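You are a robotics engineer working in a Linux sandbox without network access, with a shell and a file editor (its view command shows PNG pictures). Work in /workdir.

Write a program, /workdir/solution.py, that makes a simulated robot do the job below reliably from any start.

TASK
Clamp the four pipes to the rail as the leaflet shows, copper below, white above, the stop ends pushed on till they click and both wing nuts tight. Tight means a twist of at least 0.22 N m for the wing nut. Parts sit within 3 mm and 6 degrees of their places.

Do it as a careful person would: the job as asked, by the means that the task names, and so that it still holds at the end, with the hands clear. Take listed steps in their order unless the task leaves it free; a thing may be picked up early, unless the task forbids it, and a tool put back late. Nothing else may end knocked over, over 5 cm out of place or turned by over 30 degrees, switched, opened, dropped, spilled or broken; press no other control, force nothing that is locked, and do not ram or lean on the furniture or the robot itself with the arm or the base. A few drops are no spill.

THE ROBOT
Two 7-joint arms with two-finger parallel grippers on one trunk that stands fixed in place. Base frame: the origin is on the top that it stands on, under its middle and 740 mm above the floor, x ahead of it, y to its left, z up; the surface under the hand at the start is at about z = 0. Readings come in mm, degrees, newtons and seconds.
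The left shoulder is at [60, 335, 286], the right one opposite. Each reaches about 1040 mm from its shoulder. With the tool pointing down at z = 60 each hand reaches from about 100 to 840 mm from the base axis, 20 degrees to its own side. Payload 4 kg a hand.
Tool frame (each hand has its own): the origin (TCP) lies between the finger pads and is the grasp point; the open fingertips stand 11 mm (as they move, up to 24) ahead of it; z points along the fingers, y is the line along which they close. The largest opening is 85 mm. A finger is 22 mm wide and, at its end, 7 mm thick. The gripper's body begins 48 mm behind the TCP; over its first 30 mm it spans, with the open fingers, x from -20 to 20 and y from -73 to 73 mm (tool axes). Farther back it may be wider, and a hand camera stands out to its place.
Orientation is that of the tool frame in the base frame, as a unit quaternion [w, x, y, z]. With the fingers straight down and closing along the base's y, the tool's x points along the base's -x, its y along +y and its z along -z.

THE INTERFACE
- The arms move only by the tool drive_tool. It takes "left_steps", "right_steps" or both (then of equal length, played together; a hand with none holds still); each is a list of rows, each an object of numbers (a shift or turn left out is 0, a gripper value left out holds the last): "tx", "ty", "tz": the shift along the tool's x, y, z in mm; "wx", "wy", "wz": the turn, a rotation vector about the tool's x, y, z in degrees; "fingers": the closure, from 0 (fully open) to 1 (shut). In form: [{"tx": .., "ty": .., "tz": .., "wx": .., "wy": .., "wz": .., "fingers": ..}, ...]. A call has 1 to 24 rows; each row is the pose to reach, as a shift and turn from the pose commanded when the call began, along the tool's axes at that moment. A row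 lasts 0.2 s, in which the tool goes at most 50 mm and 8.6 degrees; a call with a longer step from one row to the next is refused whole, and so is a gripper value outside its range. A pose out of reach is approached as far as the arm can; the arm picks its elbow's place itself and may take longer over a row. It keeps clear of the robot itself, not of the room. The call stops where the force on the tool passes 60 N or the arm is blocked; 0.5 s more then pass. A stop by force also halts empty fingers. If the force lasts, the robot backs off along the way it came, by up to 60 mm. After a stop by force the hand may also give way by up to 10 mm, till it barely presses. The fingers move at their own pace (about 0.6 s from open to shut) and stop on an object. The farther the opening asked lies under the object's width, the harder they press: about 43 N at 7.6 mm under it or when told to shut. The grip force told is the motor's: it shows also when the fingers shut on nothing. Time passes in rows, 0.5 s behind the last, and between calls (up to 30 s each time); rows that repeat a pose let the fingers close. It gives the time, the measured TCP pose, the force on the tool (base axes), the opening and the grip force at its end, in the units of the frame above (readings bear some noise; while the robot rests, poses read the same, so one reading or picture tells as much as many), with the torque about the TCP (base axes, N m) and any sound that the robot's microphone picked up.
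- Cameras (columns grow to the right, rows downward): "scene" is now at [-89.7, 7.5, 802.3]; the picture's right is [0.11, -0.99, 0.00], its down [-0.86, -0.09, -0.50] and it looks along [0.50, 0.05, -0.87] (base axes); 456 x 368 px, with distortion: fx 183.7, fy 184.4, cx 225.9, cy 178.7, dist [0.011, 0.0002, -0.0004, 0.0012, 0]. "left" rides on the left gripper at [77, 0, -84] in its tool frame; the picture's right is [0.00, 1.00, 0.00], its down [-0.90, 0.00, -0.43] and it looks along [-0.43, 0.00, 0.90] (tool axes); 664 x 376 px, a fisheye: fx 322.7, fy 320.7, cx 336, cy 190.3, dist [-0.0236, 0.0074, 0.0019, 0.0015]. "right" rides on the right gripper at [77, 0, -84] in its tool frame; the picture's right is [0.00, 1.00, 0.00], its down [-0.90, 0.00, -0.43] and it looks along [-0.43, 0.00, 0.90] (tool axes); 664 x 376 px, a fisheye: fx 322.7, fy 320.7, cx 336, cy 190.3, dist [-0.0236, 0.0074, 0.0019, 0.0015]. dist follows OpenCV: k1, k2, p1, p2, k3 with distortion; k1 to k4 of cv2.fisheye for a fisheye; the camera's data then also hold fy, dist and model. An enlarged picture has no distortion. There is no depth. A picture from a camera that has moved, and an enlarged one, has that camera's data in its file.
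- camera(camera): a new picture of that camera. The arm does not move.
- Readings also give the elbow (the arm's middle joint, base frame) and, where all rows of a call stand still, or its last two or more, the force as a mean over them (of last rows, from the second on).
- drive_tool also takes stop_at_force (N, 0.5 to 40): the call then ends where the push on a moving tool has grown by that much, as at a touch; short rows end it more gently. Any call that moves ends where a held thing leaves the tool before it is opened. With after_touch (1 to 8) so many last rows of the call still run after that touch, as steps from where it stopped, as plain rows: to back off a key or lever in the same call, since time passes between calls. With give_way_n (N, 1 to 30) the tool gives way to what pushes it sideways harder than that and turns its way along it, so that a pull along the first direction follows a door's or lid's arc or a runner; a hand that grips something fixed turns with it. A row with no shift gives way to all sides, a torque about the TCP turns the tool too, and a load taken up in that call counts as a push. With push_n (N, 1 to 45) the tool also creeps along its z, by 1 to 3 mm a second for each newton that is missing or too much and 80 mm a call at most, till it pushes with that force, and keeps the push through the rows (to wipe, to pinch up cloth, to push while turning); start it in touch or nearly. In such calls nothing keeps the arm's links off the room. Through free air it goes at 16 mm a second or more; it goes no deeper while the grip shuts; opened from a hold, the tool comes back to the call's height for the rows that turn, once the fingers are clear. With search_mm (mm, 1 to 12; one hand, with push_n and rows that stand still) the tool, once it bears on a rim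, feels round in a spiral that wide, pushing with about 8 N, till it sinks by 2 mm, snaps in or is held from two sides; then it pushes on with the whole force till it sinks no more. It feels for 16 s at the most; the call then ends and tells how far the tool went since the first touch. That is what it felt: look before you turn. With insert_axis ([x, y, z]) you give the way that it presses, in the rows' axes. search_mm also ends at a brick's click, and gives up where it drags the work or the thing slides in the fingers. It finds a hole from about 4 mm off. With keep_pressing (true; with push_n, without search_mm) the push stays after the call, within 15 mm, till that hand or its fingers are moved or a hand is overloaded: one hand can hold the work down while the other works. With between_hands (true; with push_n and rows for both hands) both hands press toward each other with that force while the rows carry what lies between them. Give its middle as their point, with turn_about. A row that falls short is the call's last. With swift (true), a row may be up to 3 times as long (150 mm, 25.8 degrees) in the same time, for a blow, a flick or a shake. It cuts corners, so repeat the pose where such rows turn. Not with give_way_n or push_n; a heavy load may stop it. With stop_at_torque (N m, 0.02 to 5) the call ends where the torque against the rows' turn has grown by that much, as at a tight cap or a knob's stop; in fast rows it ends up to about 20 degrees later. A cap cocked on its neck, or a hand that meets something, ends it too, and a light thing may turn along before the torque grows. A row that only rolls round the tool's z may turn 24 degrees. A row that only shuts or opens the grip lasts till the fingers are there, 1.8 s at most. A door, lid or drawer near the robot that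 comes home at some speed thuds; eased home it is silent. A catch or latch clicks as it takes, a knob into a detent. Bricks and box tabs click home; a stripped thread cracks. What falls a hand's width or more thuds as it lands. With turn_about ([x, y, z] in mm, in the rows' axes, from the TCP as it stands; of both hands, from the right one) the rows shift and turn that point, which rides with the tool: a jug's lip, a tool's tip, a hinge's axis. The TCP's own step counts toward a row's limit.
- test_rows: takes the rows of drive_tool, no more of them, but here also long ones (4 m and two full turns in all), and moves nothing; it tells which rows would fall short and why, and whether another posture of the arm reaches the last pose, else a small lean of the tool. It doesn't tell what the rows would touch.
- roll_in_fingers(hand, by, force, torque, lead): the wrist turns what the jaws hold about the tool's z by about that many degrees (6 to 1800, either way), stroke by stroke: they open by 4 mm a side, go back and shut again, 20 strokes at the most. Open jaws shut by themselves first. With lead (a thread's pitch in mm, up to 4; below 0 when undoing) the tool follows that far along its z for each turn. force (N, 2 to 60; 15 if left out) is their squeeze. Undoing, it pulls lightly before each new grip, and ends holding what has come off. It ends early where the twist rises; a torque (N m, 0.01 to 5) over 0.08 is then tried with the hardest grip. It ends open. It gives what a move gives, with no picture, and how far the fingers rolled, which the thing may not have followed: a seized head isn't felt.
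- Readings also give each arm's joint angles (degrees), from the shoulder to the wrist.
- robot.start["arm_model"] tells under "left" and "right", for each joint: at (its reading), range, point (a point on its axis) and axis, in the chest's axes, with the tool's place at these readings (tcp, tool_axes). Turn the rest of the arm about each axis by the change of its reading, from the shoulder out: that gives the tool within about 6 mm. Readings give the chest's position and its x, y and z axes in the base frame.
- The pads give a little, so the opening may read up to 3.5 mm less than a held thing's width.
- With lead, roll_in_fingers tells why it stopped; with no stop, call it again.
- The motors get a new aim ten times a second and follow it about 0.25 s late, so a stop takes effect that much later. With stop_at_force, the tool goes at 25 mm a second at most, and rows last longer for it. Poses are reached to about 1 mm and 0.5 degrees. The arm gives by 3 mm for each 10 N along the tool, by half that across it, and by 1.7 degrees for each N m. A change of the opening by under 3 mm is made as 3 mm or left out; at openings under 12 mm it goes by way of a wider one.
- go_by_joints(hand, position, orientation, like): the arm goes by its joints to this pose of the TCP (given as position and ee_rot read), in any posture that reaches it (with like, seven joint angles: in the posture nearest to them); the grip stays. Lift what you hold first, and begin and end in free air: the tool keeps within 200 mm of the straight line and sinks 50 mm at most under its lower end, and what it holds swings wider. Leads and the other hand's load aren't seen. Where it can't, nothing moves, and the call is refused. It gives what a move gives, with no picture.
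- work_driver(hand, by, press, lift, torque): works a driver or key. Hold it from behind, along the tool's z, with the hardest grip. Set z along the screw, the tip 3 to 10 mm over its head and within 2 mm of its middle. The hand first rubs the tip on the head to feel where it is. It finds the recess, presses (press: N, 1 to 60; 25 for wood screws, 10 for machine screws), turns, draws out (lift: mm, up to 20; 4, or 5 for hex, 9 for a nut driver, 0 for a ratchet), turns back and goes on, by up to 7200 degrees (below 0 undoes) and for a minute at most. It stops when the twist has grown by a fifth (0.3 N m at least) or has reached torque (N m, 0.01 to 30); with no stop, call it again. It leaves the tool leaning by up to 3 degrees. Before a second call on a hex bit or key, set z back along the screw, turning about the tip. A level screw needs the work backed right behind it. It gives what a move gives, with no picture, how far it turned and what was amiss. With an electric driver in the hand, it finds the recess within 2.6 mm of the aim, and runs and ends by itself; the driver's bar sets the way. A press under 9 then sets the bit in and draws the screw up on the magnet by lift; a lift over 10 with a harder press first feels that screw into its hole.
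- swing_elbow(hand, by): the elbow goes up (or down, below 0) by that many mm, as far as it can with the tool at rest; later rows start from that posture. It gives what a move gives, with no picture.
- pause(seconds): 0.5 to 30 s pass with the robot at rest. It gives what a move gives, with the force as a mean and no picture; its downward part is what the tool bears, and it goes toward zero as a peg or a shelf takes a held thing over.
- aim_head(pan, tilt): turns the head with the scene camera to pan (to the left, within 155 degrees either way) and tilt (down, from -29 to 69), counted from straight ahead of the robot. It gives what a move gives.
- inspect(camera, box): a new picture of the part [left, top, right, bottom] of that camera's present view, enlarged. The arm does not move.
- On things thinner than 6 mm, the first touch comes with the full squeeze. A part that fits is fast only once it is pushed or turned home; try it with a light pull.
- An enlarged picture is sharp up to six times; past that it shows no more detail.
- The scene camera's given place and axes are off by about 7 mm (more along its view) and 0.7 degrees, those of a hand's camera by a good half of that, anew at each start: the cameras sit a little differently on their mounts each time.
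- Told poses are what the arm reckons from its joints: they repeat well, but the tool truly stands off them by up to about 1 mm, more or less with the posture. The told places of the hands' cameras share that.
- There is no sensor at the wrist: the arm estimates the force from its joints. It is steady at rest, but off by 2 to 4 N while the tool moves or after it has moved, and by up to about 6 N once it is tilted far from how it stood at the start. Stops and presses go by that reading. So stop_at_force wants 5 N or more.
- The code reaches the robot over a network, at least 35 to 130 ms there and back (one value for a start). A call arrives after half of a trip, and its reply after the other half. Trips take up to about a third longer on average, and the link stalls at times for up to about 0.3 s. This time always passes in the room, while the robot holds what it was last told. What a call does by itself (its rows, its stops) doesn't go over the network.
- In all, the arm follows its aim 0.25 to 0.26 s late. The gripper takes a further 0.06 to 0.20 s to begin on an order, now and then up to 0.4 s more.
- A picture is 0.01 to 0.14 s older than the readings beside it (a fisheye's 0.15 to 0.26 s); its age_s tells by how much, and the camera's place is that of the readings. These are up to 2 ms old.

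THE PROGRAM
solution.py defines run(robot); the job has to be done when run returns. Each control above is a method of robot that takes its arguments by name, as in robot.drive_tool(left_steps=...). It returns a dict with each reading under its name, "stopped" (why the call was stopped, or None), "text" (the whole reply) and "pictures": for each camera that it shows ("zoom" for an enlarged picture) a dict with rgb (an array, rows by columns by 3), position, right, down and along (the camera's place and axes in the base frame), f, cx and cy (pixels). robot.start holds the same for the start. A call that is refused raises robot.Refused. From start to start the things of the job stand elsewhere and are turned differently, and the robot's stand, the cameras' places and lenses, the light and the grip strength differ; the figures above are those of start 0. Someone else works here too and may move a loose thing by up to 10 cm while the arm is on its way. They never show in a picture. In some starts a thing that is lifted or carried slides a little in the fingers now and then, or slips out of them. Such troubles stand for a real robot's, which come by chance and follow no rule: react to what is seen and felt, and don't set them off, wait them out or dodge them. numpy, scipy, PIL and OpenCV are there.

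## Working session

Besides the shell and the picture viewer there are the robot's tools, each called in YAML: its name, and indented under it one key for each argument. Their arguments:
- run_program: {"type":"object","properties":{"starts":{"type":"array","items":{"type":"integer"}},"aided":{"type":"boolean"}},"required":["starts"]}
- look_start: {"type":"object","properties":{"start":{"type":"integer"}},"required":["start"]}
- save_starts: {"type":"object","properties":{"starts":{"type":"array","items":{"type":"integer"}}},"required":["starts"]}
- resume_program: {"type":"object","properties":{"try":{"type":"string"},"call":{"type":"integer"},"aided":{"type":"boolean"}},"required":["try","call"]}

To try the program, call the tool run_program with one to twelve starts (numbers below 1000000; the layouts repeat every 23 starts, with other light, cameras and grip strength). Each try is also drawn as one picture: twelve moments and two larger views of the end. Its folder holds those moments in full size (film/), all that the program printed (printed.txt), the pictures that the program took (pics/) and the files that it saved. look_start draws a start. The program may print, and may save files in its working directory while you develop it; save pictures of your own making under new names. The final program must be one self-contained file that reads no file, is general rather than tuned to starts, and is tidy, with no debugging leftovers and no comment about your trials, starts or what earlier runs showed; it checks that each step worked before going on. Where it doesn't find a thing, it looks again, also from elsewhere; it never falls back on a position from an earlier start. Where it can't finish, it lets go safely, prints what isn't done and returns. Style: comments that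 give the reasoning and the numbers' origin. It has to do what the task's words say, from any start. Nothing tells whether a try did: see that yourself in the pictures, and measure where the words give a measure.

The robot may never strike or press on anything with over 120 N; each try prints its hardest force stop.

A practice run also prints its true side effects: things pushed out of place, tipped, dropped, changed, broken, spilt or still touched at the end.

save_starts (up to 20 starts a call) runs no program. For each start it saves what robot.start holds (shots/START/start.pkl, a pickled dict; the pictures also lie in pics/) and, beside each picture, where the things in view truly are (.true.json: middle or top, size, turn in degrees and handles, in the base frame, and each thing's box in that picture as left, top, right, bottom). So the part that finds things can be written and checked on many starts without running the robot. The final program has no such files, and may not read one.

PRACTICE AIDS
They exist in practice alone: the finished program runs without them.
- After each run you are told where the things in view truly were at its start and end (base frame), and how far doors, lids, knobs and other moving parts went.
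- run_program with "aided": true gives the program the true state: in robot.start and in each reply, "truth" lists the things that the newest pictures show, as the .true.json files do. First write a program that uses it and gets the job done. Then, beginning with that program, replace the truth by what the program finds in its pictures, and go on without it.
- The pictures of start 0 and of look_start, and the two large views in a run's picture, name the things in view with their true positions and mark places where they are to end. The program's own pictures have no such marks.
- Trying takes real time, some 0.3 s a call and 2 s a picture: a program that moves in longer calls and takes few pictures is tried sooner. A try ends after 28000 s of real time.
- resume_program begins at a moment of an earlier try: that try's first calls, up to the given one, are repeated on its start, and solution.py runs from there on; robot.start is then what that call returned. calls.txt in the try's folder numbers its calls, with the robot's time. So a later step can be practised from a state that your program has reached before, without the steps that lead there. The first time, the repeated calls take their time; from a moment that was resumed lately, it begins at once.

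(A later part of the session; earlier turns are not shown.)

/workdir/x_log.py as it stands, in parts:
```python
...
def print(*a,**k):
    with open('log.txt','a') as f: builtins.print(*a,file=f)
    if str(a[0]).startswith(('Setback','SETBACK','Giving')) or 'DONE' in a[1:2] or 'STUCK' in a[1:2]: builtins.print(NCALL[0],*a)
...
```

```bash
cd /workdir && sed -n 276,302p src/i_steps.py; cat src/a_head.py
```

```text
        arm.close_on(width)

    def hold(self, pipe, alone):
        """Grip a pipe in the clamps. 30 mm off its middle and leaning by 8 degrees, the hand is
        clear of both the nearer stud and the hand at the stop end."""
        grasp = self.holder.rail @ pipe.pose @ tool_pose((-30, 0, 0), 0, 8) @ shift(z=PIPE_RADIUS - 1.5 - tip(22))
        self.regrip(self.holder, grasp, pipe.kind, alone)

    def release(self, pipe, grasp):
        """Slide a held pipe along its grooves to its place, and let go."""
        self.holder.move([shift(*-pipe.pose[0, 3] * self.holder.rail[:3, 0]) @ grasp] * 2)
        pipe.pose[0, 3] = 0
        self.holder.leave(32)

    def pipe_for(self, goal):
        return next(part for part in self.table.fitted if part.kind.model is PIPE_MODEL
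                    and np.allclose(part.pose[1:3, 3], goal[1:3, 3]))

    def push_on(self, plan):
        """Bring a stop end's mouth over its pipe, which the other hand holds, and push it home."""
        arm, pipe = plan.arm, self.pipe_for(plan.placement)
        # Its mouth begins 5 mm before the pipe's end, and it goes on by 22 mm.
        place = arm.rail @ shift(pipe.pose[0, 3] + 27) @ plan.placement
        self.bring(plan, place)
        self.hold(pipe, alone=False)
        for nudge in NUDGES:
            self.check_load(arm)
"""Clamp four pipes to the rail, in the ten steps of the leaflet.

Each hand camera is first calibrated on the rail. Loose parts are found by colour and
outline, and measured by fitting the edges of their models to enlarged pictures. A part
that lies the wrong way up is turned in quarter turns on the table before it is fitted.
Every step is checked by touch, sound or sight, and tried again if it went wrong.

Units are mm, degrees and newtons. A pose is a 4 x 4 matrix in the base frame.
"""
import contextlib
import copy
import functools
import itertools
from collections import namedtuple

import cv2
import numpy as np
from scipy.ndimage import gaussian_filter
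from scipy.optimize import least_squares
from scipy.spatial.transform import Rotation


class Setback(Exception):
    """A step went wrong in a way that another try may mend."""


class OutOfReach(Setback):
    """An arm has no way to a pose; it hasn't moved."""


class Hopeless(Exception):
    """A step can't be done."""


# ---------------------------------------------------------------------------- geometry

X, Y, Z = np.eye(3)


def pose(position=(0, 0, 0), turn=(0, 0, 0)):
    """A pose from a position and either a rotation vector or a rotation matrix."""
    result = np.eye(4)
    result[:3, 3] = position
    result[:3, :3] = turn if np.ndim(turn) == 2 else Rotation.from_rotvec(turn, degrees=True).as_matrix()
    return result


def shift(x=0.0, y=0.0, z=0.0):
    return pose((x, y, z))


def spin(axis, angle):
    return pose(turn=axis * float(angle))


def inverse(frame):
    return pose(-frame[:3, :3].T @ frame[:3, 3], frame[:3, :3].T)


def apply(frame, points):
    return np.asarray(points, float) @ frame[:3, :3].T + frame[:3, 3]


def twist(frame):
    """The six numbers of a pose: its shift and its rotation vector."""
    return np.r_[frame[:3, 3], Rotation.from_matrix(frame[:3, :3]).as_rotvec(degrees=True)]


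def untwist(numbers):
    return pose(numbers[:3], numbers[3:])


def blend(start, end, share):
    """The pose that lies the given share of the way from one pose to another."""
    return start @ untwist(share * twist(inverse(start) @ end))


def level(frame):
    """The pose with the same origin and heading whose z points straight up."""
    return pose(frame[:3, 3], Z * (heading(frame[:3, 0]) if abs(frame[2, 0]) < 0.7 else heading(frame[:3, 1])))


def gap(first, second):
    """The distance and the angle between two poses."""
    numbers = twist(inverse(first) @ second)
    return np.linalg.norm(numbers[:3]), np.linalg.norm(numbers[3:])


def heading(vector):
    return np.degrees(np.arctan2(vector[1], vector[0]))


def wrap(angle, period=360):
    return (angle + period / 2) % period - period / 2


def unit(vectors):
    return vectors / np.maximum(np.linalg.norm(vectors, axis=-1, keepdims=True), 1e-9)


def grid(*axes):
    """Every combination of the values given for each axis, one a row."""
    return np.stack(np.meshgrid(*axes, indexing="ij"), -1).reshape(-1, len(axes)).astype(float)


def span(limit, step):
    return np.arange(-limit, limit + step / 2, step)
```

```bash
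cd /workdir && python - <<'E'
from PIL import Image
import glob
for r in ('051_start23009','051_start23010'):
    print(sorted(glob.glob(f'runs/{r}/film/*')))
    print(Image.open(f'runs/{r}/film.png').size)
E
cat mont.py; sed -n '/^def stud\|^STEPS\|^COVER\|^NUT/,+12p' src/b_models.py | head -90
```

```text
['runs/051_start23009/film/00_0s.png', 'runs/051_start23009/film/01_41s.png', 'runs/051_start23009/film/02_118s.png', 'runs/051_start23009/film/03_178s.png', 'runs/051_start23009/film/04_258s.png', 'runs/051_start23009/film/05_368s.png', 'runs/051_start23009/film/06_568s.png', 'runs/051_start23009/film/07_779s.png', 'runs/051_start23009/film/08_962s.png', 'runs/051_start23009/film/09_1123s.png', 'runs/051_start23009/film/10_1381s.png', 'runs/051_start23009/film/11_1542s.png']
(1280, 1000)
['runs/051_start23010/film/00_0s.png', 'runs/051_start23010/film/01_38s.png', 'runs/051_start23010/film/02_89s.png', 'runs/051_start23010/film/03_158s.png', 'runs/051_start23010/film/04_238s.png', 'runs/051_start23010/film/05_373s.png', 'runs/051_start23010/film/06_512s.png', 'runs/051_start23010/film/07_788s.png', 'runs/051_start23010/film/08_920s.png', 'runs/051_start23010/film/09_1075s.png', 'runs/051_start23010/film/10_1330s.png', 'runs/051_start23010/film/11_1496s.png']
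(1280, 1000)
import sys,cv2,numpy as np
out=sys.argv[1]; cols=int(sys.argv[2]); size=int(sys.argv[3]); fs=sys.argv[4:]
ims=[]
for f in fs:
    im=cv2.imread(f); s=size/im.shape[1]; im=cv2.resize(im,None,fx=s,fy=s,interpolation=cv2.INTER_AREA if s<1 else cv2.INTER_CUBIC)
    cv2.putText(im,f.split('/')[-1][:-4],(4,16),0,0.55,(0,255,255),1); ims.append(im)
h=max(i.shape[0] for i in ims)
ims=[cv2.copyMakeBorder(i,0,h-i.shape[0],0,0,0) for i in ims]
while len(ims)%cols: ims.append(np.zeros_like(ims[0]))
cv2.imwrite(out,np.vstack([np.hstack(ims[r:r+cols]) for r in range(0,len(ims),cols)]))
COVER = Kind("cover", "light", plate_model(rectangle(-45, 45, -2, 2)),
             [(FLAT, RACK_TOP), (FLAT, 0)], [ABOUT, OVER, ABOUT @ OVER], {1: 30}, (7, 1.5), (0, -31, 31))
COPPER, WHITE = (
    Kind(name, colour, PIPE_MODEL, [(FLAT, RACK_TOP - 2.3), (spin(Y, 0.55), 0)], [], {1: 22}, (11,),
         (0, 15, -15, 30, -30), yellow=PIPE_MODEL.corners[0], is_round=True)
    for name, colour in (("copper pipe", "copper"), ("white pipe", "light")))
# A stop end's marks are its mouth, the two edges of its blue ring and a groove near its closed end.
STOP_END = Kind("stop end", "drab",
                Model([Lathe([(-14, 15), (11, 15), (14, 12)], ALONG_X)],
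                      [moved_samples(ALONG_X, circle_samples(radius, x, 1.5))
                       for x, radius in ((-14, 12.7), (-12.5, 15), (-10, 15), (8, 15))], 1.5),
                [(spin(Y, -90), 0), (FLAT, 0), (ON_END, 0)], [OVER], {0: 28, 1: 30}, (11,), is_round=True)
# A nut's middle is that of a grip along its axis, in which one finger lies between the wings and
NUT = Kind("wing nut", "grey",
           Model([post(8.85, -8.3, 2.7)] + [Prism(WING * (side, 1), -1.9, 1.9, UPRIGHT) for side in (-1, 1)],
                 [circle_samples(4.3, 2.7, 1.2)], 1.2),
           [(ON_SIDE, 0), (spin(X, 125), 0), (FLAT, 0), (OVER, 0)], [ABOUT], {0: 42, 1: 18, 2: 15}, (5.3,))
SMALL = (STOP_END, NUT)


def on_studs(kind, height, turn=FLAT):
    return [(kind, shift(x, 0, height) @ spin(Z, 90) @ turn) for x in (-STUD_X, STUD_X)]


def in_grooves(kind, height, x=0.0):
    return [(kind, shift(x, y, height)) for y in (-PIPE_Y, PIPE_Y)]
STEPS = (on_studs(GREEN, 32) + in_grooves(COPPER, 42) + in_grooves(STOP_END, 42, 132) + on_studs(BLACK, 64)
         + in_grooves(WHITE, 86) + in_grooves(STOP_END, 86, 132) + on_studs(GREEN, 96, OVER) + on_studs(COVER, 108)
         + on_studs(NUT, 118.3))
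```

View /workdir/runs/051_start23009/film.png

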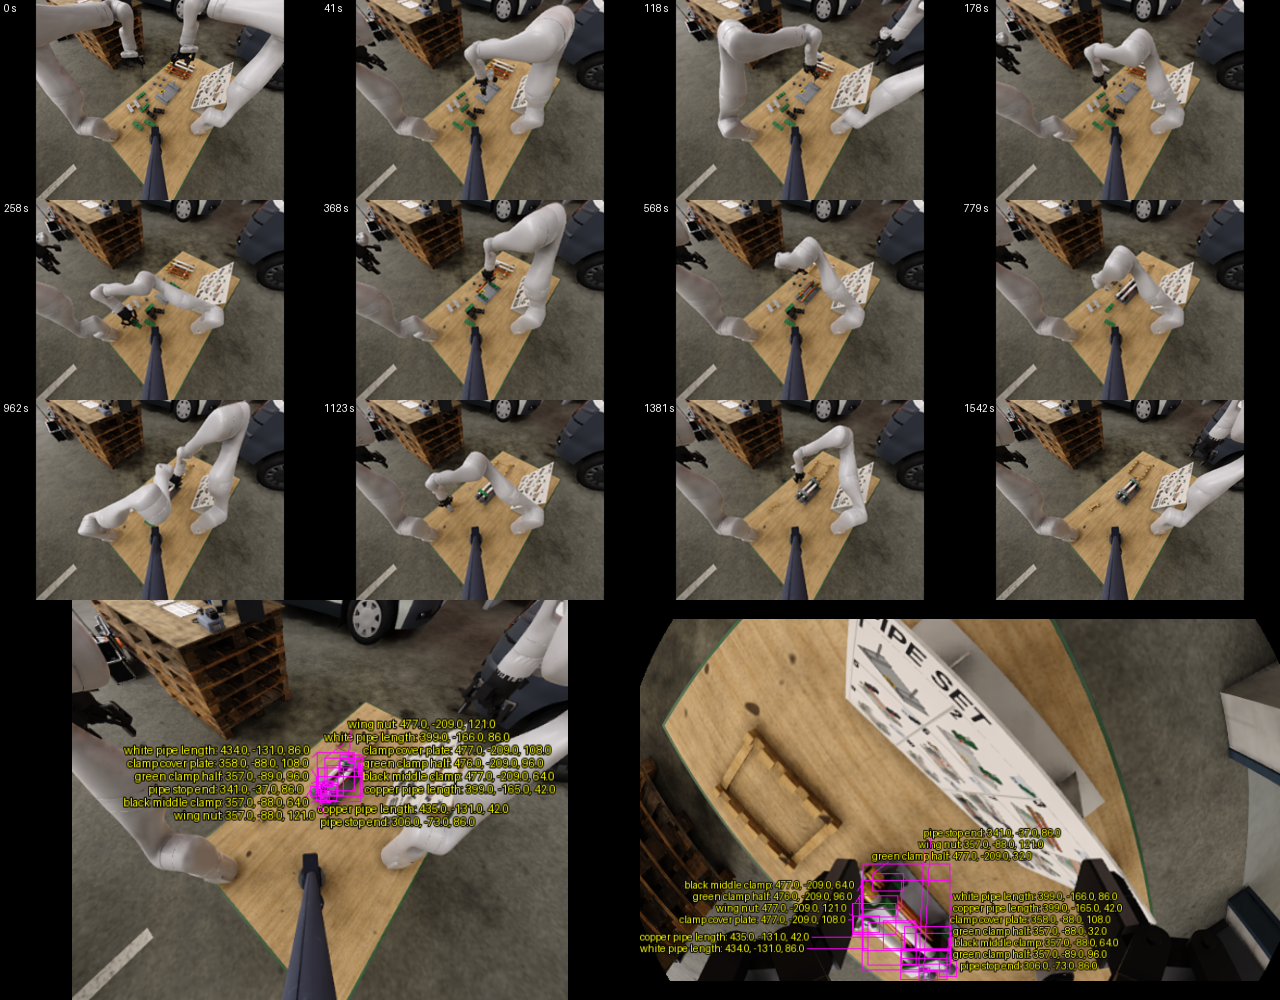

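```bash
cd /workdir && sed -n 262,340p runs/051_start23009/log.txt | cut -c1-170; ls runs/051_start23009/pics | tail -12
```

```text
[633 1104s]   seat -1.68 [-0.2 -0.7  3.6]
[638 1108s] review cover 0.62 0.99 [-0.48  1.12 -0.22 -0.28 -0.02  0.36]
SAVED 15 call 638 cpu 213 wall 1872
[641 1114s] examine cover 0.99 [ 1.39 -1.15 -0.    0.   -0.   -0.24]
[641 1114s] pick right cover 2.56 [299.73 229.16  32.93] [-147.17    0.  ] 50 True
[645 1122s]   short -0.33 [-0.2  1.4  1.5]
[648 1125s]   carry 159.0 7
[650 1128s] in hand cover 0.89 [-1.21  0.16  0.66  0.   -0.54 -0.  ] 30
[652 1132s]   entry [0. 0.] 0.29 [-2.9 -1.6  1.2]
[653 1134s]   seat -1.78 [-1.5 -1.   5.4]
[658 1138s] review cover 0.62 1.0 [ 0.29  0.33 -0.21 -0.18  0.08 -0.03]
SAVED 16 call 658 cpu 218 wall 1924
[661 1142s] examine wing nut 0.9 [-0.3  -0.02 -1.44  0.14 -1.5   6.18]
[661 1142s] pick right wing nut 7.45 [473.82  39.89  25.22] [-83.51  15.  ] 52 False
[666 1152s]   short -0.64 [-2.  -1.8 -2.5]
[669 1155s] set down 5.12 [430.   80.    8.3] [-30. -60.]
[670 1155s]   carry 84.0 3
[672 1160s] in hand wing nut 0.94 [-0.02 -0.01 -0.79 -0.   -0.71  0.  ] 42
[674 1166s]   short -0.95 [-1.8 -1.9  2.3]
[680 1175s] examine wing nut 0.93 [-0.51  3.54  0.    0.   -0.    0.11]
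[680 1175s] pick right wing nut 2.22 [433.33  78.69  27.18] [-119.62    0.  ] 38 True
[684 1183s]   short -0.28 [ 0.3 -1.2  0.4]
[688 1187s]   carry 167.0 7
[690 1190s] in hand wing nut 0.97 [-0.24 -0.18 -0.47 -0.   -0.64  0.  ] 18
[694 1196s]   touch [0. 0.] -0.75 144.0 [-2.2 -0.5  4. ]
[697 1203s]   pull 143.5 143.5 [ 1.9  1.  -6. ] [-0.1  -0.08  0.05]
[703 1214s]   stroke 0.0 75.4 6.35 6.09 18 [2.  0.4 0.1] [-0.19 -0.18 -0.01] [223. -58. 562.]
[708 1224s]   stroke 0.0 84.5 5.95 5.55 18 [ 0.9  0.4 -1. ] [-0.06 -0.61 -0.1 ] [ 221. -140.  625.]
[713 1233s]   stroke 0.0 93.3 5.15 4.97 18 [ 1.8 -2.7 -0.4] [ 0.4  -0.39 -0.05] [ 224. -162.  635.]
[719 1243s]   stroke 0.0 110.0 4.75 4.35 18 [ 0.7 -0.9  0.9] [ 0.07 -0.65 -0.07] [222. -79. 582.]
[725 1253s]   stroke 0.0 110.1 4.05 3.72 18 [ 1.3 -0.8  1.1] [ 0.   -0.4  -0.18] [222. -78. 581.]
[731 1263s]   stroke 0.0 110.1 3.55 3.1 18 [-0.8 -0.5  0.1] [ 0.01 -0.58 -0.02] [222. -79. 582.]
[737 1273s]   stroke 0.0 110.2 3.25 2.47 18 [1.5 0.2 1.9] [ 0.05 -0.45 -0.12] [222. -79. 582.]
[743 1284s]   stroke 0.0 110.3 2.15 1.85 18 [ 1.6 -0.9 -0.5] [ 0.21 -0.23  0.01] [223. -78. 581.]
[749 1296s]   stroke 0.0 52.8 1.85 1.22 18 [ 1.  -0.8  1.4] [ 0.22 -0.19  0.08] [ 269. -332.  651.]
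[755 1310s]   stroke 0.0 36.9 0.65 0.61 18 [ 1.8 -0.8  2.2] [ 0.24 -0.27 -0.08] [ 300. -404.  623.]
[761 1324s]   stroke 103.0 173.4 0.85 0.34 17 [-0.2  0.2 -0.2] [ 0.11 -0.07 -0.28] [ 250. -271.  657.]
[762 1325s]      99.0 [0.06 0.07 0.33] -0.05
[763 1326s]      95.0 [ 0.11 -0.16  0.45] -0.05
[764 1327s]      91.0 [ 0.1  -0.49  0.64] -0.05
SAVED 17 call 766 cpu 225 wall 2187
[769 1334s] examine wing nut 0.93 [ 2.26  0.21 -1.49  0.44 -4.55  6.97]
[769 1334s] pick right wing nut 7.65 [624.1  -51.21  25.41] [-96.61  15.  ] 52 False
[774 1343s]   short -0.67 [-2.   0.1  1.9]
[777 1346s] set down 7.06 [550.  -70.    8.3] [-240.  -60.]
[778 1346s]   carry 84.0 6
[781 1359s] in hand wing nut 0.96 [-0.38 -0.07 -0.39 -0.   -0.63  0.  ] 42
[783 1364s]   short 0.08 [0.8 0.2 2.2]
[789 1374s] examine wing nut 0.96 [  0.18   2.09   0.    -0.02   0.   178.81]
[789 1374s] pick right wing nut 2.22 [549.1  -68.11  27.18] [-150.61    0.  ] 38 True
[793 1381s]   short 0.32 [-1.7  1.5  1.5]
[797 1385s]   carry 167.0 5
[799 1387s] in hand wing nut 0.94 [-0.04 -0.18  0.25 -0.   -0.31  0.  ] 18
[803 1395s]   touch [0. 0.] -0.29 144.9 [-1.2  1.1  4.1]
[806 1401s]   pull 143.9 143.9 [ 1.1  0.7 -6. ] [ 0.14 -0.01 -0.03]
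[813 1412s]   stroke 0.0 110.7 6.21 6.08 18 [-0.3 -8.5  0.1] [ 0.28 -0.09  0.04] [ 69.  10. 533.]
[819 1424s]   stroke 0.0 111.2 5.61 5.46 18 [-2.5 -6.6  0.8] [ 0.01 -0.1   0.01] [ 69.  11. 533.]
[825 1434s]   stroke 0.0 111.1 5.01 4.83 18 [-0.3 -5.8 -1.2] [ 0.04 -0.02  0.  ] [ 69.  12. 532.]
[831 1446s]   stroke 0.0 111.2 4.41 4.21 18 [-0.1 -5.6  1.2] [ 0.06 -0.16 -0.01] [ 68.  12. 532.]
[837 1457s]   stroke 0.0 111.4 4.31 3.58 18 [-2.  -5.3  1. ] [ 0.07 -0.33 -0.24] [ 69.  11. 532.]
[843 1468s]   stroke 0.0 111.3 3.11 2.96 18 [-2.5 -7.   2.1] [ 0.03 -0.28  0.01] [ 69.  12. 532.]
[849 1479s]   stroke 0.0 111.6 2.51 2.33 18 [ 0.  -6.6  0.2] [ 0.24 -0.23 -0.05] [ 70.  12. 531.]
[855 1491s]   stroke 0.0 111.7 1.71 1.71 18 [-1.2 -8.1  1.2] [ 0.23 -0.18  0.13] [ 71.  12. 531.]
[861 1504s]   stroke 0.0 53.6 1.61 1.08 18 [-2.8 -3.   3.5] [ 0.18 -0.2  -0.13] [ 188. -229.  674.]
[866 1516s]   stroke 0.0 32.3 0.41 0.55 18 [-1.6 -3.5  4.1] [ 0.31 -0.03  0.14] [ 338. -362.  600.]
[871 1525s]   stroke 130.51 148.1 0.21 0.4 17 [-1.3  0.6  1.2] [-0.06 -0.13 -0.27] [ 452. -387.  429.]
[872 1526s]      126.51 [ 0.09 -0.51  0.38] -0.02
[873 1527s]      122.51 [ 0.23 -0.24  0.28] -0.02
[874 1528s]      118.51 [ 0.5  -0.28  0.55] -0.02
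[875 1529s]      114.51 [ 0.11 -0.34  0.51] -0.02
[881 1542s] DONE
733_zoom.json
733_zoom.png
744_zoom.json
744_zoom.png
825_zoom.json
825_zoom.png
837_zoom.json
837_zoom.png
845_zoom.json
845_zoom.png
856_zoom.json
856_zoom.png
```

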